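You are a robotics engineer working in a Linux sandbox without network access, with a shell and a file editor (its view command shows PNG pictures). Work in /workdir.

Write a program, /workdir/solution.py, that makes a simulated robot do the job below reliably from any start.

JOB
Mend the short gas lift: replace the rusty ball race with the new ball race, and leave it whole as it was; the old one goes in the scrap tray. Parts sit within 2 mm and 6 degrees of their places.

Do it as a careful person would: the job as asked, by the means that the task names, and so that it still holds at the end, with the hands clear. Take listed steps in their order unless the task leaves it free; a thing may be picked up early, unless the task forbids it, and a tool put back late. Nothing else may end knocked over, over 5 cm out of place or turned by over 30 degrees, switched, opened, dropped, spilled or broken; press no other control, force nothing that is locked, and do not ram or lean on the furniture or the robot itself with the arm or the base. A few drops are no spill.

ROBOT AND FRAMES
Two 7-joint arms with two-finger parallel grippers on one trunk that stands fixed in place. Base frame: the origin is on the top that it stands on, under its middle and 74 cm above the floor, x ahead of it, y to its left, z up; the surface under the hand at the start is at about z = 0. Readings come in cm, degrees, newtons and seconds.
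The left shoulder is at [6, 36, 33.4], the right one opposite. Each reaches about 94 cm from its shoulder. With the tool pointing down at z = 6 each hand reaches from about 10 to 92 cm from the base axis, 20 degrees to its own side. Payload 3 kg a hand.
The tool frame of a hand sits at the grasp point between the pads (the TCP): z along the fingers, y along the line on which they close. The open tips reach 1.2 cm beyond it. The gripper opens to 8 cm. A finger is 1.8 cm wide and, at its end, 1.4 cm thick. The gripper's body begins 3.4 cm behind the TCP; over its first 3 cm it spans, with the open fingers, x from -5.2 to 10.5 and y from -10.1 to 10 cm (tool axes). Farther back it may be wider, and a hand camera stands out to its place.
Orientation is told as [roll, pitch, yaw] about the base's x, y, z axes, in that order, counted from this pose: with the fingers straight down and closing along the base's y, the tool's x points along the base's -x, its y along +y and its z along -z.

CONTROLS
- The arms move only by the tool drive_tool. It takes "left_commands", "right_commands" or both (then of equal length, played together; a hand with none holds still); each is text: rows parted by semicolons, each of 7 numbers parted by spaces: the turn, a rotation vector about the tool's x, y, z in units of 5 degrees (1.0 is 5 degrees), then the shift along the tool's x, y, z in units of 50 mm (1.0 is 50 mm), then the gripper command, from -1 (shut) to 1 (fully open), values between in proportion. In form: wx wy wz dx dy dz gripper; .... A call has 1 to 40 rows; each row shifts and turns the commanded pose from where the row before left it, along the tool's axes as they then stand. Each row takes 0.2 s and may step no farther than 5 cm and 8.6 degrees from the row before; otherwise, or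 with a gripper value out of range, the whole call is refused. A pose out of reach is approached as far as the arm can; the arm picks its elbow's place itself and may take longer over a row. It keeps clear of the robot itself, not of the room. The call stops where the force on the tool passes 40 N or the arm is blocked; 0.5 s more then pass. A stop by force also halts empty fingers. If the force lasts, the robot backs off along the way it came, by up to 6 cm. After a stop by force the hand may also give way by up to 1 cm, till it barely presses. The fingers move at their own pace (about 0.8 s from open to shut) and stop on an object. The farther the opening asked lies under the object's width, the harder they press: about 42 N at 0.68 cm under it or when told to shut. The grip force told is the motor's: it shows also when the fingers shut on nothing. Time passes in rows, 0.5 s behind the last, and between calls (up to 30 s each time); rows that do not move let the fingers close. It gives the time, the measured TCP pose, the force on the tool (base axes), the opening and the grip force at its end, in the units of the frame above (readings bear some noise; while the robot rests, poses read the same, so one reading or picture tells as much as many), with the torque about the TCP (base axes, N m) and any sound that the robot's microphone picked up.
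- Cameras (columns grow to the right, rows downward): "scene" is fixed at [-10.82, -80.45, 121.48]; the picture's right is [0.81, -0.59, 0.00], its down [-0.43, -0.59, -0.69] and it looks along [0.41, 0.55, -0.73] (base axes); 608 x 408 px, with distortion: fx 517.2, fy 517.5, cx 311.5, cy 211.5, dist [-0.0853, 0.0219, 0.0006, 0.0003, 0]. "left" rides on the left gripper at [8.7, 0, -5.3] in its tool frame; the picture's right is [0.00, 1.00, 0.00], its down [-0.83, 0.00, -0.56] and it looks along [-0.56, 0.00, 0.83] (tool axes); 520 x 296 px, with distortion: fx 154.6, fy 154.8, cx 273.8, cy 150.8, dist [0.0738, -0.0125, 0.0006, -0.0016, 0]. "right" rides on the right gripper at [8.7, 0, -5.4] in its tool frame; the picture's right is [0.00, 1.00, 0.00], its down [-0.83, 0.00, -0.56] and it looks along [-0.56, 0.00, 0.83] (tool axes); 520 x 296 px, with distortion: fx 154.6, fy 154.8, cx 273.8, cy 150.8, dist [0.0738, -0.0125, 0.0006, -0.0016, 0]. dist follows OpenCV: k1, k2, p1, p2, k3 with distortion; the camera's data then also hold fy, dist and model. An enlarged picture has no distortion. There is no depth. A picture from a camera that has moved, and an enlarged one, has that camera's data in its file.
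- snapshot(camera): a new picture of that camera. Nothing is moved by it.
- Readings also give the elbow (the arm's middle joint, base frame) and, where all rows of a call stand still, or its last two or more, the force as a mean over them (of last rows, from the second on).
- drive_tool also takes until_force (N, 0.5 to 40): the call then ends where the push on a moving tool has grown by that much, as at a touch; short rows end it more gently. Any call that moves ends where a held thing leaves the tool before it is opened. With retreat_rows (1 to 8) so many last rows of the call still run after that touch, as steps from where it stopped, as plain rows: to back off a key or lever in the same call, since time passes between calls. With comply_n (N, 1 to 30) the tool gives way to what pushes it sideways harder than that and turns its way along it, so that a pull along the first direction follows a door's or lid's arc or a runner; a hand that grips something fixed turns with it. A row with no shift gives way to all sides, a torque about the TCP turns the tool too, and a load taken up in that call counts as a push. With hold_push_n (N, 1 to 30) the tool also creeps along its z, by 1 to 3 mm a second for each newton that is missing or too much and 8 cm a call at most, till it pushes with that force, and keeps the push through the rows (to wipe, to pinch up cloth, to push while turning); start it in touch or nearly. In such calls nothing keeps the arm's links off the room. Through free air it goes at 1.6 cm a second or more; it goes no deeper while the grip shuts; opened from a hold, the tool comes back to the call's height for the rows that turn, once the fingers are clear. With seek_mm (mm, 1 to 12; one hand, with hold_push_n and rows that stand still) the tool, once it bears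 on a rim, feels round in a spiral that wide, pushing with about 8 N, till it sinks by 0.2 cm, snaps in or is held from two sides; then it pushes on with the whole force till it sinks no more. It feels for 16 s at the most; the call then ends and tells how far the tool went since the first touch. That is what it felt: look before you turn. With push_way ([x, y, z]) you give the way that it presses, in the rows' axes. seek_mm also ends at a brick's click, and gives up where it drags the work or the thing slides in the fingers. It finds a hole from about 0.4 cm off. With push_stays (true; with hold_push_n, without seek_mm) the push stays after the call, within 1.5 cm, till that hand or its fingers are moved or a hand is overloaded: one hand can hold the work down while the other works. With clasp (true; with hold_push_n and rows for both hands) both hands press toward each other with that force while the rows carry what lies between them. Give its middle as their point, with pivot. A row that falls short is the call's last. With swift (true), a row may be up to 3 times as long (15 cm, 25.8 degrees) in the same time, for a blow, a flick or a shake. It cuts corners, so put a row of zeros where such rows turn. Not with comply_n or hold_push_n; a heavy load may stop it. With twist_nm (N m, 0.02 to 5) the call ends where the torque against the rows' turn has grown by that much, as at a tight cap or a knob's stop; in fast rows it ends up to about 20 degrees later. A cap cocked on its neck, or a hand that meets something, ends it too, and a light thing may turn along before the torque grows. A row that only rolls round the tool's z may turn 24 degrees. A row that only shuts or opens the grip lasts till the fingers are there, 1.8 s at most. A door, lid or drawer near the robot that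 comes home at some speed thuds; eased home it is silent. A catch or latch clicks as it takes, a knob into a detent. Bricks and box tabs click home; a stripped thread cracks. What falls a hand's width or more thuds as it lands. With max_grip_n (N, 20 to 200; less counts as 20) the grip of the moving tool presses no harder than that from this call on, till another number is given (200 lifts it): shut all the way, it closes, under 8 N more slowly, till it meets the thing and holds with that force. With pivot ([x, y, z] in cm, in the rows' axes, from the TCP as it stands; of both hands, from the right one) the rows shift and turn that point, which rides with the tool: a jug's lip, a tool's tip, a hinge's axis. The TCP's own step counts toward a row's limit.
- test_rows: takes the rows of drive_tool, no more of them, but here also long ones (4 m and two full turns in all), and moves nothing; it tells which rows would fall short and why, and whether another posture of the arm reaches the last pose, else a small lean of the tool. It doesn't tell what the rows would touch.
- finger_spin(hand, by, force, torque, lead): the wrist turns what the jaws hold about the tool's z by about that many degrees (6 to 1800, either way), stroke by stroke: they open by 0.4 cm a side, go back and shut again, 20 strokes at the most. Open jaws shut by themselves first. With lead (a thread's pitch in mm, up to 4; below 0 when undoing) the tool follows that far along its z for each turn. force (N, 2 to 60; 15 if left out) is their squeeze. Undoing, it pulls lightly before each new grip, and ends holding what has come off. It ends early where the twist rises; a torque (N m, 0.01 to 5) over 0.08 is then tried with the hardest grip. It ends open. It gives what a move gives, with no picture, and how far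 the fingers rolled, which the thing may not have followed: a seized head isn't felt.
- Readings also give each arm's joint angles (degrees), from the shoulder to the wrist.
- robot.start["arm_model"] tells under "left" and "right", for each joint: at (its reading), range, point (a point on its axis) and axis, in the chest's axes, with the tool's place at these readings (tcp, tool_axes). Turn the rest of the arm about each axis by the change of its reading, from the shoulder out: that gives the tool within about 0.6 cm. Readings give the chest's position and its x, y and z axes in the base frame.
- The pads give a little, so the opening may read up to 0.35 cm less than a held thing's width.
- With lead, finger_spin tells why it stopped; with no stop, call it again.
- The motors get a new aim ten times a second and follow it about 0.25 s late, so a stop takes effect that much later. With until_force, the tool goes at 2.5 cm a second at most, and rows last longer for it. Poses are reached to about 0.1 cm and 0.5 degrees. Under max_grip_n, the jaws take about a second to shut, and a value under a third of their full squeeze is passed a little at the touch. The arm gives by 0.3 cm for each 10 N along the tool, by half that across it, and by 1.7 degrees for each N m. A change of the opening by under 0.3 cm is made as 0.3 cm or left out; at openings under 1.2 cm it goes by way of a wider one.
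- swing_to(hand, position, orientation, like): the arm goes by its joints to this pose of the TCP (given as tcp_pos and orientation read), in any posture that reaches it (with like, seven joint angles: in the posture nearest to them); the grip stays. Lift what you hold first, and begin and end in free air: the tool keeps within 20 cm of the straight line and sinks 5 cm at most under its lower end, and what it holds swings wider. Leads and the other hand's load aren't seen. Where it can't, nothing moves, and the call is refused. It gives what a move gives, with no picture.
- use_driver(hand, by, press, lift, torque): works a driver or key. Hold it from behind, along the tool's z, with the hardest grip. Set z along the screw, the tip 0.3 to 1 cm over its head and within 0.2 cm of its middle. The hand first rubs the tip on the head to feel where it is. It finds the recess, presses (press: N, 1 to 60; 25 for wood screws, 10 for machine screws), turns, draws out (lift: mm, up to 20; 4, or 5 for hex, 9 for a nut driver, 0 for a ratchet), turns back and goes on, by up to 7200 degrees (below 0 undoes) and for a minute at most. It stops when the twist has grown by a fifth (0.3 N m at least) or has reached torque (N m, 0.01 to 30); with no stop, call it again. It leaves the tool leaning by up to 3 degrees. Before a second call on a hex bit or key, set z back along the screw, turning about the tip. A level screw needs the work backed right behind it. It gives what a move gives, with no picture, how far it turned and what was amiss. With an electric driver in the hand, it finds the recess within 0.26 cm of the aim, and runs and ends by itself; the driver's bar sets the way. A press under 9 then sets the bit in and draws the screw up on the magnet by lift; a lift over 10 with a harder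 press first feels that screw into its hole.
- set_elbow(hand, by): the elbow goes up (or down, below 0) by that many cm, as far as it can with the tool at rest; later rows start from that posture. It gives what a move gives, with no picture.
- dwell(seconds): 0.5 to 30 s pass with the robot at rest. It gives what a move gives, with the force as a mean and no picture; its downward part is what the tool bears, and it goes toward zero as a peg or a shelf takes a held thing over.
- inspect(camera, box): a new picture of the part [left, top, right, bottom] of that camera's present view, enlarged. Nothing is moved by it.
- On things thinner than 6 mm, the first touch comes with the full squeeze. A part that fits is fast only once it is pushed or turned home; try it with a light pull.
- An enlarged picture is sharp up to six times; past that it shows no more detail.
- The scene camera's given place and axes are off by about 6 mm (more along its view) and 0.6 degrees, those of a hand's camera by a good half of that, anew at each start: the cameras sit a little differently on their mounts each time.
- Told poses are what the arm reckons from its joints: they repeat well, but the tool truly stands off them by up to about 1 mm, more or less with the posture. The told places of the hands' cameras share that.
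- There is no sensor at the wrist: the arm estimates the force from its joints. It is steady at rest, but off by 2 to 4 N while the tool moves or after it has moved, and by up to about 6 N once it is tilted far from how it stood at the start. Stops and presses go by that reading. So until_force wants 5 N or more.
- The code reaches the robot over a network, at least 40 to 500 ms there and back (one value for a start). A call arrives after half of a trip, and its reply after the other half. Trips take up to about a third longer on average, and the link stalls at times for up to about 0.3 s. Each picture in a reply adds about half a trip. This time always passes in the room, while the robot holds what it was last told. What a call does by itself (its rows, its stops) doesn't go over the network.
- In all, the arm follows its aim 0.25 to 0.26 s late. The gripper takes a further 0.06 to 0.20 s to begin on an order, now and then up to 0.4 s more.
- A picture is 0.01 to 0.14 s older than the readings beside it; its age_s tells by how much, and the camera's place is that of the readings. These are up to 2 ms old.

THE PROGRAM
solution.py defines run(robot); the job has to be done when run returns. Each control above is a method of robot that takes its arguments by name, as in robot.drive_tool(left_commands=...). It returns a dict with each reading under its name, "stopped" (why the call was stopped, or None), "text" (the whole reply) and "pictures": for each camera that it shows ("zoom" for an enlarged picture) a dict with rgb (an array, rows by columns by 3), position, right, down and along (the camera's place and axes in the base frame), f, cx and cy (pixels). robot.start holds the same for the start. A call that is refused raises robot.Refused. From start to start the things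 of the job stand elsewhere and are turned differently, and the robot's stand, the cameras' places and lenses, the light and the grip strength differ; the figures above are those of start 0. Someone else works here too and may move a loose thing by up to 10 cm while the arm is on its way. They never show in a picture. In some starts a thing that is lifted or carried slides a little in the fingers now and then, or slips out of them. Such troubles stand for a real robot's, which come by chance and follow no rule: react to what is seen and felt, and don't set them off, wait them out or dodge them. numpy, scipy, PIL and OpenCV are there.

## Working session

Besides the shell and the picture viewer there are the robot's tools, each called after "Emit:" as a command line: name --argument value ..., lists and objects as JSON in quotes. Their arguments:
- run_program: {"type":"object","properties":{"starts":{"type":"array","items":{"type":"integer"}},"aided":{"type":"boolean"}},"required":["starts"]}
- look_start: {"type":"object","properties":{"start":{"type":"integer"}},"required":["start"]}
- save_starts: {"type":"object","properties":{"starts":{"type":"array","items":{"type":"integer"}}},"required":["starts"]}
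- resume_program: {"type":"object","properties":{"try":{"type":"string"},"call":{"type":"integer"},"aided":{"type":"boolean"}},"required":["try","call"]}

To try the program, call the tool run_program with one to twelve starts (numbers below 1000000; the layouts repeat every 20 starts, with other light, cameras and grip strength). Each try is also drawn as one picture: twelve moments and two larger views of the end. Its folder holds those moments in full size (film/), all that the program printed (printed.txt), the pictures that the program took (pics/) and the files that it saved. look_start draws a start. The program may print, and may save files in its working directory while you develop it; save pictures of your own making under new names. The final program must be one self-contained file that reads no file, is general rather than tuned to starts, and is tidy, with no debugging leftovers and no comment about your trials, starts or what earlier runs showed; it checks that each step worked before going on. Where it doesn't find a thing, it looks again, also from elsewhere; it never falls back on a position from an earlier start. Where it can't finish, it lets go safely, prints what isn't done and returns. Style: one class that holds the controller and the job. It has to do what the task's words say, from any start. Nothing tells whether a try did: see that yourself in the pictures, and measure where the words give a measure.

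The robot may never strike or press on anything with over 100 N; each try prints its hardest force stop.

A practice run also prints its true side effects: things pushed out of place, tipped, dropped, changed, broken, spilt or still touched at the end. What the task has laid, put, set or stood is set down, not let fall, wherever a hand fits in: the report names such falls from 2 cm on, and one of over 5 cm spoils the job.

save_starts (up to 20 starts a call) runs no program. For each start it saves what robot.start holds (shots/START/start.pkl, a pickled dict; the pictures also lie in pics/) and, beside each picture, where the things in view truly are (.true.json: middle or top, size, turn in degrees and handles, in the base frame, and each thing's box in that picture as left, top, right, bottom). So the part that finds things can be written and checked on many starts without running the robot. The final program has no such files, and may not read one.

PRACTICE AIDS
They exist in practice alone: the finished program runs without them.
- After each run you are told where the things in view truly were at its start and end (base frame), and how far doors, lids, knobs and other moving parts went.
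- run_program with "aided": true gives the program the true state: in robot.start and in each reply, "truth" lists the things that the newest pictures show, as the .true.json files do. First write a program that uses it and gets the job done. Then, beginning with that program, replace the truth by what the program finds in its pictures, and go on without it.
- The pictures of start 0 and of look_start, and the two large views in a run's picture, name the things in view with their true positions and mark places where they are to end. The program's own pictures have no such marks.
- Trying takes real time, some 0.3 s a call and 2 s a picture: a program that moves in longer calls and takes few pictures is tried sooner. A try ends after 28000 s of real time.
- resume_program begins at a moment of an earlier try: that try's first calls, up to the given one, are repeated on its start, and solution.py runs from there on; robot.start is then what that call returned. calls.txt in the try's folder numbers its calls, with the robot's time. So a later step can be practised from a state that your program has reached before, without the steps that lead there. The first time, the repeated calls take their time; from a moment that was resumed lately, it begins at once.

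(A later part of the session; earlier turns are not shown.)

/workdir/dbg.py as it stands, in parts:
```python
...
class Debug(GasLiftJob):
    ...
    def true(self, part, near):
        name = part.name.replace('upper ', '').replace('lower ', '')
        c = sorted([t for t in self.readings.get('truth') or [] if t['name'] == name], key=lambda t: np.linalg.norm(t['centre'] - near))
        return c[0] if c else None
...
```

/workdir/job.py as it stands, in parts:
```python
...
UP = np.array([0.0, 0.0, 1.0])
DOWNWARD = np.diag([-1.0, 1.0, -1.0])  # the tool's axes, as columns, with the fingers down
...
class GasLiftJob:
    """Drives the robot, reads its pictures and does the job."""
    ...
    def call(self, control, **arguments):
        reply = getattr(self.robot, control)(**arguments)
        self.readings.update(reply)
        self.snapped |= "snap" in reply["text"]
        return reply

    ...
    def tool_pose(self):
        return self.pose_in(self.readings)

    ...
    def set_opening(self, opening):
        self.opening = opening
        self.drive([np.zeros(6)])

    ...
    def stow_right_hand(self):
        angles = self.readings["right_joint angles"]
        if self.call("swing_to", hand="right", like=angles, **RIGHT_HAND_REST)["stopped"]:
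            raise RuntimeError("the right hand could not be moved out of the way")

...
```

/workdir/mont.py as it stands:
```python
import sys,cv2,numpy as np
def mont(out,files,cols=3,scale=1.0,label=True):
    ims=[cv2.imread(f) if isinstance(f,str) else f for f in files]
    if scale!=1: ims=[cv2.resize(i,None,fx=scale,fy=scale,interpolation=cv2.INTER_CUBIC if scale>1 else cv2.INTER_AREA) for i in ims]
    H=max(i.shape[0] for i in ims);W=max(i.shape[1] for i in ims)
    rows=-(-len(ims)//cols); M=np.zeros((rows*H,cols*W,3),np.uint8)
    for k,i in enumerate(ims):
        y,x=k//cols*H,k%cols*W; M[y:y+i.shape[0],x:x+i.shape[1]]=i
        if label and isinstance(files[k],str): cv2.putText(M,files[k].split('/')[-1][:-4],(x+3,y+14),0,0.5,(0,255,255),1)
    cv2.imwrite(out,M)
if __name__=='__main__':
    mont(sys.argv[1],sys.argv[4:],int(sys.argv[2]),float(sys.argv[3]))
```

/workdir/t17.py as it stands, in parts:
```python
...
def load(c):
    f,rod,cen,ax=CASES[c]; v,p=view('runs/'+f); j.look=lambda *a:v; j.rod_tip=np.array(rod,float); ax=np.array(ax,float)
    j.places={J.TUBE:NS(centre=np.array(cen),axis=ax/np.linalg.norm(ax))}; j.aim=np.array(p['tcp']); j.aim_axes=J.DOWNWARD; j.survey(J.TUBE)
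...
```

```bash
cd /workdir && sed -n 720,1120p job.py
```

```text
        return self.tool_pose()[0][2] - target[2]

    def grasp(self, part, target):
        """Comes down on a part from above and shuts the fingers at the TCP `target`."""
        if self.feel_down(target) > (0.8 if part is TUBE else 0.3):
            return False
        self.set_opening(0)
        if not -0.65 < self.readings["left_grip_width"] - self.width(part) < 0.15:
            self.set_opening(self.width(part) + 1.2)
            return False
        self.held = part
        return True

    def close_in(self, part, axes, reach):
        """Brings the hand down to just over a loose part, looking at it again on the way."""
        gaps = {TUBE: (11, 4.5), TRAY: (11,)}.get(part, (9, 2.5 + self.height(part) / 2))
        return self.travel(self.places[part].centre + reach, axes) and all(
            self.move(self.places[part].centre + reach + gap * UP, guard=10) and self.still_there(part)
            for gap in gaps)

    def pick_up(self, part, axes, reach, opening):
        """Grips a loose part with the TCP at `reach` from its centre."""
        self.set_opening(opening)
        if not (self.close_in(part, axes, reach) and self.grasp(part, self.places[part].centre + reach)):
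            self.failed_poses.append((self.places[part].centre + reach, axes))
        return self.held is part

    def set_down(self, target):
        """Lowers the held part until it rests, with the TCP at about `target`, and lets go."""
        guard = 10 if self.aim_axes[2, 2] > -0.95 else None
        sag = 3.5 if self.held is TUBE else 1.5  # how far it may have slid down in the fingers
        touched = self.move(target + (sag + 0.5) * UP, guard=guard) and not self.move(target - UP, speed=1, guard=6)
        if not (self.holding() and touched) or self.aim[2] > target[2] + sag:
            return False
        self.release(self.width(self.held) + 1)
        self.move_to_height(self.aim[2] + 4.5, speed=5)
        return True

    def upright_reach(self, part):
        """From under a standing part to the TCP that holds it."""
        return (TIP + (part.grip if part in (TUBE, CAP) else 0.03)) * UP

    def keep_off(self, part):
        """The (centre, distance) pairs that a parked part has to keep to leave the others free."""
        return [(pose.centre, 18 if part is TUBE and other in (TRAY, NEW_RACE, UPPER_WASHER)
                 else (self.width(part) + self.width(other)) / 2 + 2)
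                for other, pose in self.places.items() if other is not part]

    def put_away(self, radius, options):
        """Carries the held part to a free spot and sets it down there; False if that failed."""
        part = self.held
        near = self.rod_tip + (TUBE_PLACE if part is TUBE else RING_PLACE)
        spot, (axes, reach) = self.free_place(radius, near, options, self.keep_off(part))
        if self.travel(spot + reach, axes) and self.holding() and self.set_down(spot + reach):
            self.expect(part, spot)
            return True
        if self.holding():
            self.failed_poses.append((spot + reach, axes))
        return False

    def park(self):
        """Stands the held part on a free spot; False if it is not seen standing there."""
        part = self.held
        for _ in range(4):
            self.travel(self.aim)
            self.survey()
            if self.put_away(self.width(part) / 2 + 0.8, [[(DOWNWARD, self.upright_reach(part))]]):
                return self.still_there(part)
            if not self.held:
                return False
        raise RuntimeError(f"the {part.name} could not be set down")

    def still_there(self, part):
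        """Looks whether a thing is about where it was, and notes its exact pose."""
        last, bulky = self.places[part], part in BULKY
        pose = self.examine(part, [(last.centre, last.axis)], 1.5, 2 if bulky else 1, bulky)
        self.places[part] = pose or last
        return pose is not None

    @staticmethod
    def from_above(heading):
        """The tool's axes with the fingers down and the hand turned to a heading."""
        return np.column_stack([-heading, np.cross(UP, heading), -UP])

    @staticmethod
    def leaning(side, toward, lean):
        """The tool's axes for coming from a side, the hand leaning one way and its camera the other."""
        cos, sin = np.cos(np.radians(lean)), np.sin(np.radians(lean))
        x, z = sin * side - cos * toward, -cos * side - sin * toward
        return np.column_stack([x, np.cross(z, x), z])

    def drag(self, part):
        """Draws a part that cannot be gripped toward the open bench with the shut fingertips."""
        pose = self.places[part]
        rolls = abs(pose.axis[2]) < 0.7
        if rolls:
            across = np.cross(UP, pose.axis) / np.hypot(*pose.axis[:2])
            touches = [(way, self.width(part) / 2 * UP - 0.6 * way + along * pose.axis)
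                       for way in (across, -across) for along in (0, 3.5, -3.5)]
        else:
            touches = [(way, self.height(part) / 2 * UP + 0.6 * way) for way in self.headings(30)]
        touches.sort(key=lambda touch: touch[0] @ (pose.centre - self.rod_tip - TUBE_PLACE))
        poses = []
        for (way, touch), lean, flip in product(touches, (20, 35, 45), (-1, 1)):
            axes = self.leaning(UP, way, lean)
            poses.append((axes * [flip, flip, 1], touch - axes @ [-0.8, 0, TIP], way))
        best = self.roomiest(pose.centre, poses, 0)
        if best is None:
            raise RuntimeError(f"the hand cannot get to the {part.name}")
        axes, reach, way = best
        self.set_opening(0)
        if self.close_in(part, axes, reach):
            self.move(self.places[part].centre + reach - 0.8 * UP, speed=1, guard=6)
            self.move(self.aim + 6 * way, speed=12 if rolls else 4)
            self.places[part].centre += 6 * way
        else:
            self.failed_poses.append((pose.centre + reach, axes))

    def tube_grip(self, axis, side, end, lean):
        """The tool's axes, and the TCP from the tube's centre, to grip it leaning toward an end."""
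        return self.leaning(side, end * axis, lean), (3.0 * end if lean else 0) * axis + 0.5 * side, lean

    def tube_grips(self, axis):
        """The ways to take the tube from a side, those from which it can be stood up first."""
        if abs(axis[2]) > 0.7:
            end = np.sign(axis[2])
            return [self.tube_grip(end * UP, side, end, 45) for side in self.headings(30)]
        over = (UP - axis[2] * axis) / np.hypot(*axis[:2])
        sides = Rotation.from_rotvec(np.outer((0, 20, -20), axis), degrees=True).apply(over)
        return [self.tube_grip(axis, side, end, lean)
                for end, lean in ((1, 45), (1, 0), (-1, 0), (-1, 45)) for side in sides]

    def turn_tube(self):
        """Brings a fallen or hemmed-in tube a step nearer to standing free on its open end."""
        pose, half = self.places[TUBE], self.height(TUBE) / 2
        best = self.roomiest(pose.centre, self.tube_grips(pose.axis), 7)
        if best is None:
            return self.drag(TUBE)
        axes, reach, lean = best
        if not self.pick_up(TUBE, axes, reach, 7):
            return
        end = -np.sign(axes[:, 0] @ self.places[TUBE].axis)
        if (end, lean) == (1, 45):
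            radius, lift = 3.3, half * UP
            options = [[self.tube_grip(UP, side, 1, 45), (DOWNWARD, self.upright_reach(TUBE) - lift)]
                       for side in self.headings(30)]
        else:
            radius, lift = half + 1, self.width(TUBE) / 2 * UP
            options = [[self.tube_grip(axis, UP, end, lean), self.tube_grip(axis, UP, 1, 45)]
                       for axis in self.headings(30)]
        options = [[(grip[0], grip[1] + lift) for grip in grips] for grips in options]
        if not any(self.put_away(radius, options) or not self.held for _ in range(4)):
            raise RuntimeError(f"the {TUBE.name} could not be set down")

    def fetch(self, part):
        """Finds a loose part and picks it up upright, with the hand turned so that it has room."""
        reach = self.upright_reach(part) - self.height(part) / 2 * UP
        grips = [(self.from_above(heading), reach) for heading in self.headings(15)]
        opening = self.width(part) + 1.2
        for _ in range(16):
            pose = self.find(part)
            self.travel(pose.centre)
            self.survey(part)
            best = pose.axis[2] > 0.9 and self.roomiest(pose.centre, grips, opening)
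            if best:
                return self.pick_up(part, *best, opening)
            if part is TUBE:
                self.turn_tube()
            else:
                self.drag(part)
        raise RuntimeError(f"the {part.name} could not be picked up")

    def repark(self, part):
        """Moves a loose part to a spot where it is out of the way."""
        if not any(self.fetch(part) and self.park() for _ in range(4)):
            raise RuntimeError(f"the {part.name} could not be parked")

    # -------------------------------------------------------------- the rod

    def take_off(self, part, trim):
        """Grips the uppermost part, `trim` higher than usual, and lifts it off the rod."""
        self.set_opening(self.width(part) + 1.2)
        target = self.rod_tip + (part.seat + part.grip + trim + TIP) * UP
        if self.grasp(part, target):
            self.move_to_height(target[2] + 2.15, speed=1.5 if part is CAP else 4)
            if part is TUBE:
                self.rock()
            self.move_to_height(self.travel_height(DOWNWARD) + (3.5 if part is TUBE else 0))
        return self.holding()

    def came_alone(self):
        """Whether what lay under the part that was just lifted is still on the rod."""
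        stack = WORN[:WORN.index(self.held)]
        return self.top_part(stack)[0] in (len(stack), 0)

    def sweep_rod(self):
        """Runs the nearly shut fingers down along the rod, so that a ring that hangs on it drops."""
        self.set_opening(1.4)
        if self.travel(self.rod_tip):
            self.feel_down(self.seated(LOWER_WASHER) + TIP * UP)

    def rock(self):
        """Rocks the half-lifted tube a little, so that a washer that clings in it stays on the rod."""
        rows = [np.r_[angle, 0, 0, 0, 0, 0] for angle in (1.25, 1.25, -2.5, -2.5, 1.25, 1.25)]
        self.drive(rows, pivot=[0, 0, 8.5])

    def held_offset(self):
        """The held part's centre from the TCP, in line with its hole; None if it sits too crooked."""
        part, tcp = self.held, self.tool_pose()[0]
        centre = tcp - self.upright_reach(part) + self.height(part) / 2 * UP
        sags, leans = ((0, 1, 2), (0, 3, -3)) if part is TUBE else ((0,), (0, 10, -10))
        guesses = [(centre - sag * UP, Rotation.from_euler("y", lean, degrees=True).apply(UP))
                   for sag, lean in product(sags, leans)]
        pose = self.examine(part, guesses, 1.2, 0.8 if part is TUBE else 0.3, loose=True)
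        if not pose or np.degrees(np.arccos(pose.axis[2])) > (2 if part is TUBE else 12):
            return None
        to_hole = self.height(part) / (2 if part is TUBE else -2)
        return pose.centre + to_hole * (pose.axis - UP) - tcp

    def thread(self):
        """Lowers the held part over the rod onto its seat and lets go of it there."""
        part, self.snapped = self.held, False
        for _ in range(3):
            offset = self.held_offset() if self.travel(self.rod_tip) and self.holding() else None
            if offset is None:
                return False
            target = self.seated(part) - offset
            self.move(np.r_[target[:2], target[2] - part.seat + 0.8], speed=4)
            if self.slide_down(target):
                if part is CAP:
                    self.press_home()
                self.release(self.width(part) + 1.2)
                self.back_off()
                self.places.pop(part, None)
                return True
        return False

    def slide_down(self, target):
        """Pushes the held part down the rod, harder each time that it sticks; True once it is seated."""
        for force in (6, 9, 12, 15):
            self.move(target - 0.5 * UP, speed=2.5 if self.held is TUBE else 1.5, guard=force)
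            if not self.holding():
                return False
            if self.tool_pose()[0][2] < target[2] + 0.3:
                return True
        return False

    def press_home(self):
        """Presses the cap down until it is heard to snap on."""
        for force in (14, 20, 25, 30):
            if not self.snapped:
                self.drive([np.zeros(6)] * 6, hold_push_n=force)

    def back_off(self):
        self.move_to_height(self.aim[2] + 3.5, speed=5)
        self.aim = self.tool_pose()[0]

    # -------------------------------------------------------------- the job

    def get_ready(self):
        self.stow_right_hand()
        self.find_lift()
        self.find(NEW_RACE)
        self.find(TRAY)

    def remove(self, part):
        """Takes the uppermost part off the rod and, unless it is the rusty race, parks it."""
        trim = 0
        for attempt in range(6):
            if not self.take_off(part, trim):
                trim -= 0.05
            elif attempt < 3 and not self.came_alone():
                print(f"More than the {part.name} came off the rod; putting it back.")
                self.thread()
                trim += 0.07
            if self.holding() and (part is OLD_RACE or self.park()):
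                return
            if self.read_stack(WORN)[0] is not part:
                if part is TUBE:
                    self.repark(TUBE)
                return
        raise RuntimeError(f"the {part.name} could not be taken off the rod")

    def strip(self):
        """Takes everything over the lower thrust washer off the rod, ending with the rusty race."""
        for part in WORN[:0:-1]:
            top, pose = self.read_stack(WORN)
            if top is part:
                self.rod_sightings.append(self.rod_tip + pose.centre - self.seated(part))
                self.rod_tip = np.median(self.rod_sightings, axis=0)
                self.remove(part)
            elif (part, top) == (UPPER_WASHER, OLD_RACE):
                print(f"The {part.name} has gone with the tube; uncovering it.")
                self.expect(part, self.places[TUBE].centre - self.height(TUBE) / 2 * UP)
                self.repark(TUBE)
            else:
                raise RuntimeError(f"the {top.name} is uppermost, not the {part.name}")

    def in_tray(self):
        """Looks whether the rusty race lies in the tray."""
        race, tray = self.find(OLD_RACE), self.find(TRAY)
        offset = race.centre - tray.centre
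        return (abs(offset @ tray.axis) < self.width(TRAY) / 2 - 1
                and abs(offset @ np.cross(UP, tray.axis)) < TRAY_WIDTH / 2 - 1)

    def lay_in_tray(self):
        """Lays the held rusty race in the middle of the tray, the fingers opening along its length."""
        tray = self.find(TRAY)
        self.survey(TRAY)
        floor = (TRAY_FLOOR - self.height(TRAY) / 2) * UP
        reach, opening = floor + self.upright_reach(OLD_RACE), self.width(OLD_RACE) + 1
        poses = [(self.from_above(heading), reach) for heading in self.headings(15)
                 if abs(heading @ tray.axis) < 0.5]
        best = self.roomiest(tray.centre, poses, opening)
        if best is None:
            raise RuntimeError("the hand cannot get into the tray")
        axes = best[0]
        if not self.close_in(TRAY, axes, reach):
            self.failed_poses.append((tray.centre + reach, axes))
        elif self.holding() and self.set_down(self.places[TRAY].centre + reach):
            self.expect(OLD_RACE, self.places[TRAY].centre + floor)

    def scrap(self):
        """Sees to it that the rusty race lies in the scrap tray."""
        for _ in range(8):
            if self.holding():
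                self.lay_in_tray()
            elif self.in_tray():
                return
            else:
                self.fetch(OLD_RACE)
        raise RuntimeError("the rusty race could not be laid in the tray")

    def build(self):
        """Puts the new race and all that belongs over it on the rod."""
        for _ in range(24):
            top, _ = self.read_stack(MENDED)
            if top is CAP:
                return
            if self.fetch(MENDED[MENDED.index(top) + 1]) and not self.thread():
                if self.holding():
                    self.park()
                else:
                    self.sweep_rod()
        raise RuntimeError("the lift could not be put together")

    def secure_cap(self):
        """Presses the cap on with the fingertips if it has not been heard to snap on yet."""
        if not self.snapped:
            self.sweep_rod()
            self.press_home()
            self.back_off()
        if not self.snapped:
            raise RuntimeError("the cap was not heard to snap on")

    def withdraw(self):
        """Sets down whatever is still held and takes the hand clear of the work."""
        try:
            if self.holding():
                self.park()
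        except (RuntimeError, self.robot.Refused):
            self.move_to_height(0, speed=2.5, guard=6)
            self.release(8)
        self.move_to_height(LOOKOUT_HEIGHT)

    def run(self):
        steps = [("find the lift, the new race and the tray", self.get_ready),
                 ("take the lift apart", self.strip),
                 ("put the rusty race in the scrap tray", self.scrap),
                 ("put the lift together with the new race", self.build),
                 ("press the cap home", self.secure_cap),
                 ("check that the rusty race is still in the tray", self.scrap)]
        try:
            while steps:
                steps[0][1]()
                print(f"Done: {steps.pop(0)[0]}.")
        except (RuntimeError, self.robot.Refused) as trouble:
            print(f"Stopping, as {trouble}.")
            for name, _ in steps:
                print(f"Not done: {name}.")
        self.withdraw()


def run(robot):
    GasLiftJob(robot).run()
```

```bash
cd /workdir && cat dbg.py && cat stress3.py && cat lg.sh sh.sh && ls runs 2>/dev/null | tail -15; ls
```

```text
# ---- practice harness (never part of the final program) ----
import time as _time
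np.set_printoptions(suppress=True)
class Debug(GasLiftJob):
    n = 0
    def log(self, *a):
        print('t=%.1f' % self.readings['time'], *a)
    def call(self, control, **k):
        try: r = super().call(control, **k)
        except self.robot.Refused as e:
            self.log('REFUSED', control, np.round(k.get('position', 0), 1), np.round(k.get('orientation', 0)), e); raise
        self.calls = getattr(self, 'calls', 0) + 1
        if control != 'inspect':
            L = self.readings; hd = [l for l in r['text'].split('\n') if l.startswith('heard')]
            st = (r.get('stopped') or ''); st = 'TOUCH' if "row's line" in st else st[:130]
            self.log('#%d' % self.calls, control[:5], L['left_tcp_pos'], L['left_orientation'], 'F', L['left_wrist_force'], 'w', L['left_grip_width'], 'q', *np.round(L['left_joint angles']).astype(int), {a: b for a, b in k.items() if a in ('until_force', 'hold_push_n')} or '', st, *hd)
        return r
    def develop(self, p):
        v = super().develop(p); self.n += 1; v.n = self.n; v.rgb = p['rgb']
        import pickle
        pickle.dump(dict({k: x for k, x in p.items() if k != 'rgb'}, mount=(self.mount_turn, self.mount_shift), truth=self.readings.get('truth'), tcp=self.readings['left_tcp_pos'], ori=self.readings['left_orientation'], w=self.readings['left_grip_width']), open('v%03d.pkl' % self.n, 'wb'))
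        cv2.imwrite('v%03d.png' % self.n, p['rgb'][:, :, ::-1]); return v
    def true(self, part, near):
        name = part.name.replace('upper ', '').replace('lower ', '')
        c = sorted([t for t in self.readings.get('truth') or [] if t['name'] == name], key=lambda t: np.linalg.norm(t['centre'] - near))
        return c[0] if c else None
    def align(self, *a, **k):
        r = super().align(*a, **k); self.met = r[2]; return r
    def match(self, view, part, guesses, span, rise):
        t = _time.time(); R = super().match(view, part, guesses, span, rise); r = R[0]; self.score = r[0]; self.met = -1
        if np.ndim(span): self.log('  scan v%03d' % view.n, part.name, round(r[0], 2), r[1].round(1), r[2].round(2), '%.1fs' % (_time.time() - t))
        return R
    def fit(self, view, part, guesses, span, rise, loose=False):
        p = super().fit(view, part, guesses, span, rise, loose)
        import pickle
        with open('fits.pkl', 'ab') as f: pickle.dump((view.n, part.name, guesses, span, rise, loose, p and p.centre), f)
        if p:
            t = self.true(part, p.centre)
            self.log('  fit v%03d' % view.n, part.name, p.centre.round(2), p.axis.round(3) if loose else '', 'merit %.2f met %.2f' % (p.merit, self.met), 'ERR %s tilt %s' % ((p.centre - t['centre']).round(2), t['tilt']) if t else '')
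        elif self.score >= 0.2 or span > 0.3: self.log('  nofit v%03d' % view.n, part.name, 'score %.2f met %.2f' % (self.score, self.met))
        return p
    def drag(self, part):
        self.log('DRAG', part.name); super().drag(part)
    def sweep_rod(self):
        self.log('SWEEP'); super().sweep_rod()
    def survey(self, target=None):
        super().survey(target)
        im = np.dstack([np.clip(self.relief, 0, 10) * 25, np.nan_to_num(self.floor, nan=-0.4) * 100 + 60, np.clip(self.relief, 0, 25) * 10]).clip(0, 255).astype(np.uint8)
        cv2.imwrite('map%03d.png' % self.n, im)
    def calibrate(self):
        r = super().calibrate(); self.log('  calibrated', r, round(self.met, 2), self.mount_shift.round(2)); return r
def run(robot):
    try:
        Debug(robot).run()
    except Exception:
        import traceback; print(traceback.format_exc())
    print('\n' * 2600)


# ---- forced drops of rings near the lift and over the tray, to practise recovery (never part of the final program) ----
MAX_DROPS = 2; CHANCE = 0.25
class Near(Debug):
    drops = 0
    def call(self, control, **k):
        if not hasattr(self, 'rng'): self.rng = np.random.default_rng(int(self.robot.start['pictures']['scene']['rgb'].sum()))
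        if self.held and self.held is not TUBE and self.drops < MAX_DROPS and control == 'swing_to' and self.readings['left_grip_width'] > 1 and self.rng.random() < CHANCE:
            goal = np.array(k['position']); here = self.aim
            far = max((goal, here), key=lambda p: np.linalg.norm((p - self.rod_tip)[:2]))
            out = (far - self.rod_tip) * [1, 1, 0]
            if np.linalg.norm(out) > 10 and np.allclose(self.aim_axes, DOWNWARD, atol=0.05) and here[2] < 30:
                at = np.r_[self.rod_tip[:2], here[2]] + out / np.linalg.norm(out) * self.rng.uniform(1.0, 8)
                self.drops += 1; held = self.held; self.held = None
                self.move(at, speed=12); self.set_opening(self.width(held) + 0.8); self.log('FORCED DROP', held.name, self.readings['left_tcp_pos'])
                self.set_opening(0); self.held = held
                return dict(stopped='the held thing left the tool')
        return super().call(control, **k)
def run(robot):
    try:
        Near(robot).run()
    except Exception:
        import traceback; print(traceback.format_exc())
    print('\n' * 2600)
#!/bin/bash
# lg.sh RUN : the noteworthy lines of a run
for d in runs/$1*; do echo "== $d"; grep -v '^$' $d/printed.txt | grep -v ' fit v\| drive .* q [-0-9 ]* *\({.*}\)\? *\(TOUCH\)\? *\(heard: pop\|heard: snap\)\?$\| swing .* q [-0-9 ]*$\|is on the rod\|^Done\|^Not done\|slipped out\|nofit\|calibrated True\|scan v00[579]' | sed 's/stopped in row [0-9]* (left hand)://; s/; the commanded pose is now the measured one//' | cut -c1-200; done
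#!/bin/bash
# sh.sh DIR T0 T1 : log lines between two times
awk -v a=$2 -v b=$3 '/^t=/{t=substr($1,3)+0} t>=a && t<=b && NF' runs/$1/printed.txt | sed 's/stopped in row [0-9]* (left hand)://; s/; the commanded pose is now the measured one//; s/until_force/uf/' | cut -c1-${4:-190}
036_start241
036_start242
036_start243
036_start245
036_start247
037_start248
037_start250
037_start251
037_start252
037_start253
037_start254
037_start255
037_start256
037_start257
037_start259
a1.py
ana.py
dbg.py
e1.py
e10.py
e11.py
e12.py
e2.py
e3.py
e4.py
e5.py
e6.py
e7.py
e8.py
e9.py
findcall.py
job.py
job0.py
job_v1.py
job_v2.py
lg.sh
lib.py
merits.py
mk.sh
mont.py
mounts.pkl
mounts2.pkl
off.py
p5.py
p6.py
pics
runs
sh.sh
shots
solution.py
start0
stress.py
stress2.py
stress3.py
t1.py
t10.py
t11.py
t12.py
t13.py
t14.py
t15.py
t16.py
t17.py
t18.py
t19.py
t2.py
t3.py
t4.py
t5.py
t6.py
t7.py
t8.py
t9.py
tr.py
v
vis.py
```

```bash
cd /workdir && cat t17.py t15.py tr.py
```

```text
import pickle,numpy as np,cv2,job as J,sys
from types import SimpleNamespace as NS
from tr import j,view
np.set_printoptions(suppress=True,precision=1,linewidth=200)
CASES={222:('035_start222/v049',[32,-22,22.3],[32.2,-10.5,3.4],[-0.08,-1,0]),
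       225:('035_start225/v030',[32,-17,22.3],[33.8,25.5,2.5],[-0.953,0.304,0]),
       228:('035_start228/v050',[32,-22,22.3],[72.2,45,2.5],[0,1,0])}
def load(c):
    f,rod,cen,ax=CASES[c]; v,p=view('runs/'+f); j.look=lambda *a:v; j.rod_tip=np.array(rod,float); ax=np.array(ax,float)
    j.places={J.TUBE:NS(centre=np.array(cen),axis=ax/np.linalg.norm(ax))}; j.aim=np.array(p['tcp']); j.aim_axes=J.DOWNWARD; j.survey(J.TUBE)
def why(position,axes,opening):
    fingers=[(x,s*(opening/2+y),z) for x in (-0.9,0.9) for s in (1,-1) for y,z in ((0.2,J.TIP),(1.4,J.TIP),(2.4,-1),(4,-2.5))]
    o1=j.sunk(position+J.HAND_BODY@axes.T); o2=j.sunk(position+np.array(fingers)@axes.T)
    A=[j.posture(np.r_[position[:2],h],axes) for h in np.linspace(j.travel_height(axes),position[2],3)]
    return 'body %.1f fingers %.1f'%(o1,o2),[None if a is None else a.round().astype(int).tolist() for a in A],j.crowding(position,axes,opening)
if __name__=='__main__':
  ims=[]
  for c in CASES:
    load(c); pose=j.places[J.TUBE]; print('==',c)
    for end,lean in ((1,45),(1,0),(-1,0),(-1,45)):
        axes,reach,_=j.tube_grip(pose.axis,J.UP,end,lean); print(end,lean,*why(pose.centre+reach,axes,7.5))
    b=j.roomiest(pose.centre,j.tube_grips(pose.axis),7); print('best',b and (b[0].round(2).tolist(),b[1],b[2]))
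    def ci(part,axes,reach,o): print('drag',axes.round(2).tolist(),reach,j.crowding(pose.centre+reach,axes,0)); return False
    j.close_in=ci; j.set_opening=lambda o:0
    try: j.drag(J.TUBE)
    except RuntimeError as e: print(e)
    j.failed_poses=[]
    ims.append(np.dstack([np.clip(j.relief,0,10)*25,np.nan_to_num(j.floor,nan=-0.4)*100+60,np.clip(j.relief,0,40)*6]).clip(0,255).astype(np.uint8)[:,60:])
  cv2.imwrite('v/a.png',cv2.resize(np.hstack(ims),None,fx=2,fy=2,interpolation=0))
import glob,pickle,cv2,numpy as np,job as J,sys
from tr import j,view
from mont import mont
ims=[]
fs=[m[:-10]+'v'+m[-7:-4] for m in sorted(glob.glob('runs/03[345]_*/map*.png'))]
rng=np.random.default_rng(int(sys.argv[1]))
far=[f for f in fs if pickle.load(open(f+'.pkl','rb'))['tcp'][1]>18]
for f in list(far[:22])+list(rng.choice(fs,42-len(far[:22]),replace=False)):
    v,p=view(f); j.look=lambda:v
    j.rod_tip=np.array([32,-22,22.3]); j.survey()
    im=np.dstack([np.clip(j.relief,0,10)*25,np.nan_to_num(j.floor,nan=-0.4)*100+60,np.clip(j.relief,0,40)*6]).clip(0,255).astype(np.uint8)
    im=im[20:,80:].copy(); cv2.putText(im,f[14:],(2,10),0,0.35,(255,255,255),1); ims.append(im)
mont('v/a.png',ims,7,1)
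"""Fits the tray's dimensions to stored pictures."""
import glob,pickle,numpy as np,cv2,job as J,sys
from scipy.spatial.transform import Rotation
class R: start=pickle.load(open('shots/8/start.pkl','rb'))
j=J.GasLiftJob(R)
def view(f):
    p=pickle.load(open(f+'.pkl','rb')); p['rgb']=cv2.imread(f+'.png')[:,:,::-1].copy(); j.mount_turn,j.mount_shift=p['mount']; return j.develop(p),p
def draw(v,p,pts,scale=1.5):
    im=cv2.resize(p['rgb'][:,:,::-1].copy(),None,fx=scale,fy=scale,interpolation=cv2.INTER_CUBIC)
    for u in j.project(v,pts): cv2.circle(im,tuple(np.round((u+0.5)*scale-0.5).astype(int).tolist()),1,(0,255,0),-1)
    return im
if __name__=='__main__':
    ims=[]
    for f in ['029_start8/v034','029_start8/v036','029_start2/v033','029_start2/v035']:
        v,p=view('runs/'+f); t=[t for t in p['truth'] if t['name']=='scrap tray'][0]; print({k:t[k] for k in t if k!='box'})
        c=np.array(t['centre'])+[.08,0,-.05]; a=np.radians(-8 if 'start8' in f else 90); ax=np.array([np.cos(a),np.sin(a),0]); ay=np.cross(J.UP,ax)
        E=[]
        for z in (0.9,3.4):
            for s in (1,-1):
                E+= [[np.r_[c[:2],z]+s*6*ax+k*3.5*ay for k in (1,-1)],[np.r_[c[:2],z]+s*4.5*ay+k*5*ax for k in (1,-1)]]
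        ims.append(draw(v,p,j.straight_edges(E,0.4)[0]))
    cv2.imwrite('v/m1.png',np.vstack([np.hstack(ims[:2]),np.hstack(ims[2:])]))
```

```bash
cd /workdir && ls runs/037_start254 | tail -30 && grep -n "FORCED\|DRAG\|Stopping\|slipped" runs/037_start25[0-7]/printed.txt runs/037_start248/printed.txt | cut -c1-160
```

```text
v052.pkl
v052.png
v053.pkl
v053.png
v054.pkl
v054.png
v055.pkl
v055.png
v056.pkl
v056.png
v057.pkl
v057.png
v058.pkl
v058.png
v059.pkl
v059.png
v060.pkl
v060.png
v061.pkl
v061.png
v062.pkl
v062.png
v063.pkl
v063.png
v064.pkl
v064.png
v065.pkl
v065.png
v066.pkl
v066.png
runs/037_start250/printed.txt:53:t=73.0 FORCED DROP end washer [30.78, -13.79, 26.41]
runs/037_start250/printed.txt:56:The end washer has slipped out of the fingers.
runs/037_start250/printed.txt:228:t=399.1 FORCED DROP nylon washer [29.19, -10.31, 26.46]
runs/037_start250/printed.txt:231:The nylon washer has slipped out of the fingers.
runs/037_start250/printed.txt:277:t=477.4 DRAG end washer
runs/037_start250/printed.txt:278:Stopping, as the hand cannot get to the end washer.
runs/037_start251/printed.txt:135:t=174.8 FORCED DROP rusty ball race [32.32, -18.69, 26.5]
runs/037_start251/printed.txt:144:The rusty ball race has slipped out of the fingers.
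runs/037_start251/printed.txt:194:t=260.4 FORCED DROP upper thrust washer [31.17, -20.88, 26.5]
runs/037_start251/printed.txt:197:The upper thrust washer has slipped out of the fingers.
runs/037_start251/printed.txt:236:Stopping, as the upper thrust washer was not found.
runs/037_start252/printed.txt:131:t=178.5 FORCED DROP rusty ball race [32.77, -15.84, 26.52]
runs/037_start252/printed.txt:140:The rusty ball race has slipped out of the fingers.
runs/037_start252/printed.txt:258:Stopping, as the rusty race could not be laid in the tray.
runs/037_start253/printed.txt:50:The end washer has slipped out of the fingers.
runs/037_start253/printed.txt:68:The end washer has slipped out of the fingers.
runs/037_start253/printed.txt:271:t=473.6 FORCED DROP end washer [30.93, -19.35, 26.63]
runs/037_start253/printed.txt:274:The end washer has slipped out of the fingers.
runs/037_start253/printed.txt:315:Stopping, as the end washer was not found.
runs/037_start254/printed.txt:33:t=28.3 FORCED DROP retaining cap [31.09, -8.82, 26.65]
runs/037_start254/printed.txt:36:The retaining cap has slipped out of the fingers.
runs/037_start254/printed.txt:72:t=70.6 FORCED DROP nylon washer [31.84, -6.15, 26.57]
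runs/037_start254/printed.txt:75:The nylon washer has slipped out of the fingers.
runs/037_start254/printed.txt:217:t=273.0 DRAG nylon washer
runs/037_start254/printed.txt:236:t=311.7 DRAG nylon washer
runs/037_start254/printed.txt:237:Stopping, as the hand cannot get to the nylon washer.
runs/037_start255/printed.txt:33:t=38.8 FORCED DROP retaining cap [31.64, -9.82, 26.58]
runs/037_start255/printed.txt:36:The retaining cap has slipped out of the fingers.
runs/037_start255/printed.txt:413:t=705.5 FORCED DROP retaining cap [31.46, -12.45, 26.6]
runs/037_start255/printed.txt:416:The retaining cap has slipped out of the fingers.
runs/037_start256/printed.txt:253:t=357.4 FORCED DROP end washer [30.76, -18.52, 26.63]
runs/037_start256/printed.txt:256:The end washer has slipped out of the fingers.
runs/037_start256/printed.txt:285:t=395.2 FORCED DROP end washer [30.88, -16.64, 26.6]
runs/037_start256/printed.txt:288:The end washer has slipped out of the fingers.
runs/037_start256/printed.txt:305:t=409.6 DRAG end washer
runs/037_start256/printed.txt:324:t=448.8 DRAG end washer
runs/037_start256/printed.txt:343:t=489.3 DRAG end washer
runs/037_start256/printed.txt:362:t=530.0 DRAG end washer
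runs/037_start256/printed.txt:381:t=570.8 DRAG end washer
runs/037_start256/printed.txt:400:t=611.6 DRAG end washer
runs/037_start256/printed.txt:423:Stopping, as the end washer was not found.
runs/037_start257/printed.txt:76:t=87.8 FORCED DROP nylon washer [30.64, -15.4, 26.54]
runs/037_start257/printed.txt:79:The nylon washer has slipped out of the fingers.
runs/037_start257/printed.txt:163:t=216.6 FORCED DROP new ball race [29.3, -17.33, 26.67]
runs/037_start257/printed.txt:166:The new ball race has slipped out of the fingers.
runs/037_start257/printed.txt:182:t=233.2 DRAG new ball race
runs/037_start257/printed.txt:194:t=256.8 DRAG new ball race
runs/037_start257/printed.txt:195:Stopping, as the hand cannot get to the new ball race.
runs/037_start248/printed.txt:54:t=53.2 FORCED DROP end washer [32.36, -19.93, 26.57]
runs/037_start248/printed.txt:57:The end washer has slipped out of the fingers.
runs/037_start248/printed.txt:253:t=332.2 DRAG end washer
runs/037_start248/printed.txt:254:Stopping, as the hand cannot get to the end washer.
```

```bash
cd /workdir && for s in 250:470:480 254:265:312 256:400:450 257:225:260 248:322:335; do IFS=: read a b c <<< "$s"; echo "== $a"; ./sh.sh 037_start$a $b $c 150 | grep "fit v\|DRAG\|scan"; done; cat mont.py
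```

```text
== 250
t=472.5   nofit v070 end washer score 0.15 met 0.15
t=474.5   scan v071 end washer 0.63 [ 30.8 -11.9   1. ] [0. 0. 1.] 0.1s
t=474.5   fit v072 end washer [ 30.18 -11.99   2.7 ]  merit 1.64 met 0.87 ERR [-0.02  0.01  0.  ] tilt 0
t=477.4 DRAG end washer
== 254
t=268.8   fit v056 outer tube [ 32.12 -11.99  15.44]  merit 1.44 met 0.81 ERR [ 0.02  0.01 -0.06] tilt 0
t=270.2   nofit v057 nylon washer score 0.80 met 0.16
t=271.5   scan v058 nylon washer 0.59 [32.5 -6.2  1. ] [0. 0. 1.] 0.1s
t=271.5   fit v059 nylon washer [31.92 -6.19  2.58]  merit 1.65 met 0.83 ERR [ 0.12 -0.09 -0.12] tilt 0
t=273.0 DRAG nylon washer
t=290.6   fit v061 nylon washer [31.86 -6.11  2.57]  merit 1.76 met 0.98 ERR [ 0.06 -0.01 -0.13] tilt 0
t=294.1   fit v062 nylon washer [31.86 -6.09  2.54]  merit 1.69 met 0.98 ERR [ 0.06  0.01 -0.16] tilt 0
t=308.7   nofit v063 nylon washer score 0.09 met -1.00
t=310.0   scan v064 nylon washer 0.58 [32.3 -5.2  1. ] [0. 0. 1.] 0.1s
t=310.0   fit v065 nylon washer [32.27 -5.11  0.82]  merit 1.14 met 0.50 ERR [ 0.47 -0.11 -1.18] tilt 35
t=311.7 DRAG nylon washer
== 256
t=405.2   nofit v074 lower thrust washer score 0.21 met 0.09
t=405.2   fit v074 outer tube [ 32.12 -22.07  15.49]  merit 1.15 met 0.76 ERR [ 0.02 -0.07 -0.01] tilt 0
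t=405.2   fit v074 nylon washer [ 32.05 -22.05  20.65]  merit 1.63 met 0.90 ERR [ 0.05 -0.05  0.05] tilt 0
t=406.9   nofit v075 end washer score 0.73 met 0.14
t=408.1   scan v076 end washer 0.61 [ 31.6 -16.6   1.1] [0. 0. 1.] 0.1s
t=408.1   fit v077 end washer [ 31.05 -16.68   2.64]  merit 1.65 met 0.86 ERR [ 0.15 -0.08 -0.06] tilt 0
t=409.6 DRAG end washer
t=428.1   fit v079 end washer [ 30.85 -16.8    2.76]  merit 1.69 met 0.26 ERR [-0.05 -0.2   0.06] tilt 0
t=431.6   fit v080 end washer [ 30.91 -16.77   2.8 ]  merit 1.22 met 0.88 ERR [ 0.01 -0.17  0.1 ] tilt 0
t=445.7   nofit v081 end washer score 0.04 met -1.00
t=447.1   scan v082 end washer 0.62 [ 31.4 -17.    1.1] [0. 0. 1.] 0.1s
t=447.1   fit v083 end washer [ 31.03 -16.71   2.68]  merit 1.65 met 0.82 ERR [ 0.13 -0.11 -0.02] tilt 0
t=448.8 DRAG end washer
== 257
t=228.4   fit v043 lower thrust washer [ 32.13 -22.02  19.29]  merit 1.14 met 0.74 ERR [ 0.13 -0.02 -0.01] tilt 0
t=230.1   nofit v044 new ball race score 0.68 met 0.21
t=231.5   scan v045 new ball race 0.54 [ 29.5 -17.6   1.2] [0. 0. 1.] 0.0s
t=231.5   fit v046 new ball race [ 29.01 -17.52   2.98]  merit 1.43 met 0.74 ERR [ 0.21 -0.02  0.08] tilt 10
t=233.2 DRAG new ball race
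t=249.2   fit v048 new ball race [ 28.82 -17.31   3.11]  merit 0.91 met 0.26 ERR [0.02 0.19 0.21] tilt 10
t=255.3   fit v049 new ball race [ 29.03 -17.57   2.97]  merit 1.68 met 0.97 ERR [ 0.23 -0.07  0.07] tilt 10
t=256.8 DRAG new ball race
== 248
t=328.0   nofit v062 lower thrust washer score 0.22 met 0.06
t=328.0   nofit v062 upper thrust washer score 0.23 met 0.22
t=328.0   fit v062 outer tube [ 32.04 -21.95  15.45]  merit 1.22 met 0.76 ERR [ 0.04  0.05 -0.05] tilt 0
t=328.0   fit v062 nylon washer [ 31.95 -21.92  20.71]  merit 1.57 met 0.83 ERR [-0.05  0.08  0.11] tilt 0
t=329.5   nofit v063 end washer score 0.01 met -1.00
t=330.6   scan v064 end washer 0.7 [ 29.8 -17.2   1.1] [0. 0. 1.] 0.1s
t=330.6   fit v065 end washer [ 29.41 -17.31   2.79]  merit 1.70 met 0.84 ERR [0.11 0.09 0.09] tilt 0
t=332.2 DRAG end washer
import sys,cv2,numpy as np
def mont(out,files,cols=3,scale=1.0,label=True):
    ims=[cv2.imread(f) if isinstance(f,str) else f for f in files]
    if scale!=1: ims=[cv2.resize(i,None,fx=scale,fy=scale,interpolation=cv2.INTER_CUBIC if scale>1 else cv2.INTER_AREA) for i in ims]
    H=max(i.shape[0] for i in ims);W=max(i.shape[1] for i in ims)
    rows=-(-len(ims)//cols); M=np.zeros((rows*H,cols*W,3),np.uint8)
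    for k,i in enumerate(ims):
        y,x=k//cols*H,k%cols*W; M[y:y+i.shape[0],x:x+i.shape[1]]=i
        if label and isinstance(files[k],str): cv2.putText(M,files[k].split('/')[-1][:-4],(x+3,y+14),0,0.5,(0,255,255),1)
    cv2.imwrite(out,M)
if __name__=='__main__':
    mont(sys.argv[1],sys.argv[4:],int(sys.argv[2]),float(sys.argv[3]))
```

```bash
cd /workdir && python mont.py v/a.png 3 0.8 runs/037_start250/v072.png runs/037_start254/v058.png runs/037_start254/v061.png runs/037_start254/v065.png runs/037_start257/v046.png runs/037_start257/v049.png runs/037_start248/v064.png runs/037_start256/v079.png runs/037_start256/v080.png; python - <<'E'
import json,glob
f=glob.glob('/workdir/shots/0/pics/*left*.true.json')+glob.glob('/workdir/shots/0/pics/*scene*.true.json')
for t in json.load(open(f[-1])) if isinstance(json.load(open(f[-1])),list) else json.load(open(f[-1])).get('things',[]): print({k:t[k] for k in t if k!='box'})
E
```

```text
{'name': 'new ball race', 'centre': [24.0, -9.0, 2.0], 'size': [2.5, 2.5, 0.5], 'yaw': -90.0, 'tilt': 0, 'foot_top_z': [1.7, 2.2]}
{'name': 'outer tube', 'centre': [32.0, -22.0, 15.5], 'size': [5.0, 5.0, 10.0], 'yaw': -90.0, 'tilt': 0, 'foot_top_z': [10.5, 20.5]}
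{'name': 'nylon washer', 'centre': [32.0, -22.0, 20.6], 'size': [3.4, 3.4, 0.3], 'yaw': -90.0, 'tilt': 0, 'foot_top_z': [20.5, 20.8]}
{'name': 'end washer', 'centre': [32.0, -22.0, 21.0], 'size': [2.8, 2.8, 0.4], 'yaw': -90.0, 'tilt': 0, 'foot_top_z': [20.8, 21.2]}
{'name': 'retaining cap', 'centre': [32.0, -22.0, 22.0], 'size': [2.4, 2.4, 1.5], 'yaw': -90.0, 'tilt': 0, 'foot_top_z': [21.3, 22.8]}
{'name': 'lift scrap', 'top': [35.0, 0.0, 1.3], 'size': [11.4, 8.4], 'yaw': -90.0}
{'name': 'gas lift leaflet', 'centre': [60.6, -16.2, 13.3], 'size': [42.0, 19.3, 26.5], 'yaw': -87.0, 'tilt': 0, 'foot_top_z': [0.0, 26.5]}
```

View /workdir/v/a.png

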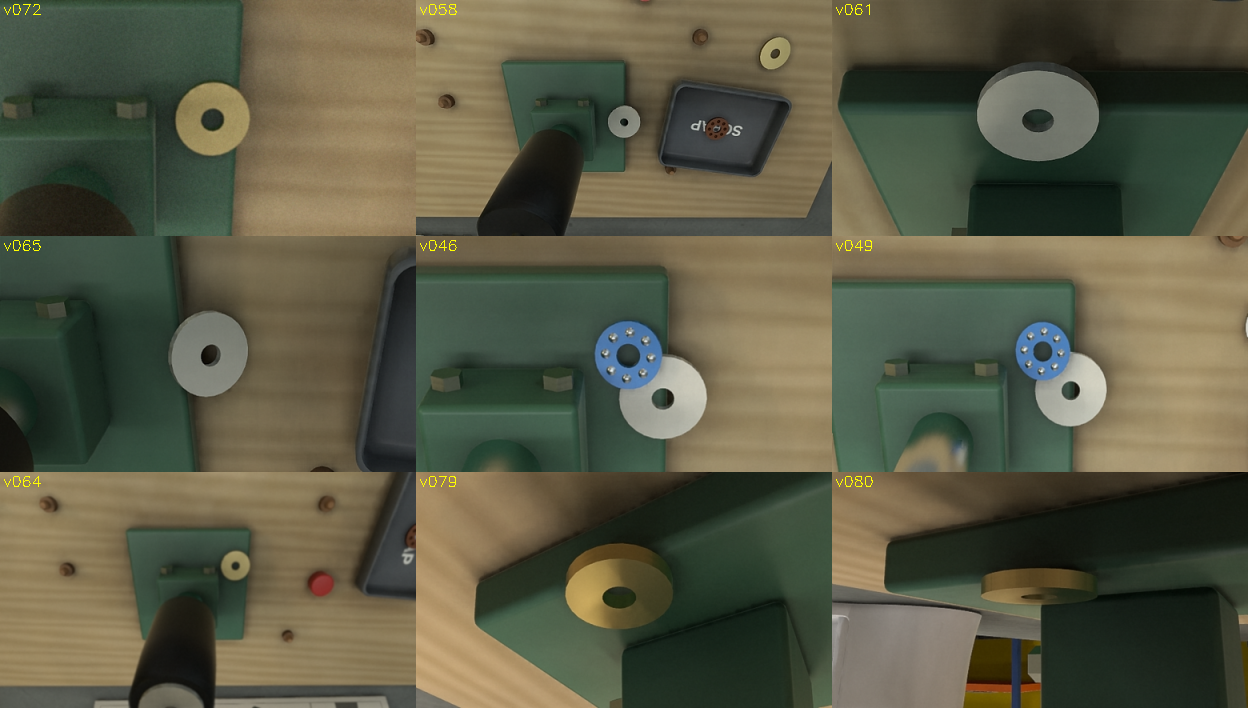

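```bash
cd /workdir && cp solution.py sol_stress3.py && cat job.py > solution.py && cat >> solution.py <<'E'


def run(robot):
    import pickle
    j = GasLiftJob(robot); j.stow_right_hand()
    cam = np.array(robot.start['pictures']['scene']['position']); P = robot.start['pictures']['scene']
    at = np.array([38.0, -8, 48])
    d = cam - (at + 6 * UP); d /= np.linalg.norm(d)
    down = -(UP - d[2] * d); down /= np.linalg.norm(down)
    views = {'y': np.column_stack([np.cross(d, down), d, down]), 'yy': np.column_stack([np.cross(-d, down), -d, down]),
             'x': np.column_stack([d, np.cross(down, d), down]), 'xx': np.column_stack([-d, np.cross(down, -d), down])}
    j.set_opening(3.5)
    for name, axes in views.items():
        o = Rotation.from_matrix(axes @ DOWNWARD).as_euler('xyz', degrees=True).tolist()
        try: r = j.call('swing_to', hand='left', position=at.tolist(), orientation=o)
        except robot.Refused as e: print(name, e); continue
        c = at - 5 * down - cam; c = np.array([P['right'], P['down'], P['along']]) @ c
        m = P['f'] * c[:2] / c[2] + [P['cx'], P['cy']]
        z = j.call('inspect', camera='scene', box=[int(v) for v in (*(m - 75), *(m + 75))])['pictures']['zoom']
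        pickle.dump((z, j.tool_pose()), open('hand_%s.pkl' % name, 'wb')); print(name, r['stopped'], z['rgb'].shape)
    print('\n' * 2600)
E
```

```text
(no output)
```

Emit:
run_program --starts '[0]' --aided true

```text
start 0: the program ran to its end; ended at 23 s after 10 calls; force stops 0; side effects: none; picture: runs/038_start0/film.png
truly, at the start (base frame, cm): new ball race middle [24.0, -9.0, 2.0], turned -90.0 degrees; outer tube middle [32.0, -22.0, 15.5], turned -90.0 degrees; nylon washer middle [32.0, -22.0, 20.6], turned -90.0 degrees; end washer middle [32.0, -22.0, 21.0], turned -90.0 degrees; retaining cap middle [32.0, -22.0, 22.0], turned -90.0 degrees; lift scrap top [35.0, 0.0, 1.3], turned -90.0 degrees; gas lift leaflet middle [60.6, -16.2, 13.3], turned -87.0 degrees
truly, at the end (base frame, cm):
```

```bash
cd /workdir && grep -v '^$' runs/038_start0/printed.txt; python - <<'E'
import pickle,glob,cv2,numpy as np
from mont import mont
ims=[]
for f in sorted(glob.glob('runs/038_start0/hand_*.pkl')):
    z,(tcp,ax)=pickle.load(open(f,'rb')); A=np.array([z['right'],z['down'],z['along']])
    n=f.split('_')[-1][:-4]; u=ax[:,0] if n[0]=='y' else ax[:,1]
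    # rectify onto the plane through the TCP, 20 px per cm
    g=np.stack(np.meshgrid(np.arange(-14,14,0.04),np.arange(-20,4,0.04)),-1)
    P=tcp+g[...,:1]*u+g[...,1:]*ax[:,2]; s=(P-z['position'])@A.T; px=(z['f']*s[...,:2]/s[...,2:]+[z['cx'],z['cy']]).astype(np.float32)
    im=cv2.remap(z['rgb'][:,:,::-1].copy(),px,None,cv2.INTER_CUBIC); im=(255*(im/255.)**0.7).astype(np.uint8)
    for a in range(-14,14,2):
        for b in range(-20,4,2): cv2.circle(im,(int((a+14)*25),int((b+20)*25)),1,(0,0,255) if a and b else (0,255,255),-1)
    cv2.putText(im,n,(5,20),0,0.7,(0,255,0),2); ims.append(im)
mont('v/a.png',ims,2,1)
E
```

```text
y None (410, 608, 3)
yy None (410, 608, 3)
x None (410, 608, 3)
xx None (410, 608, 3)
```

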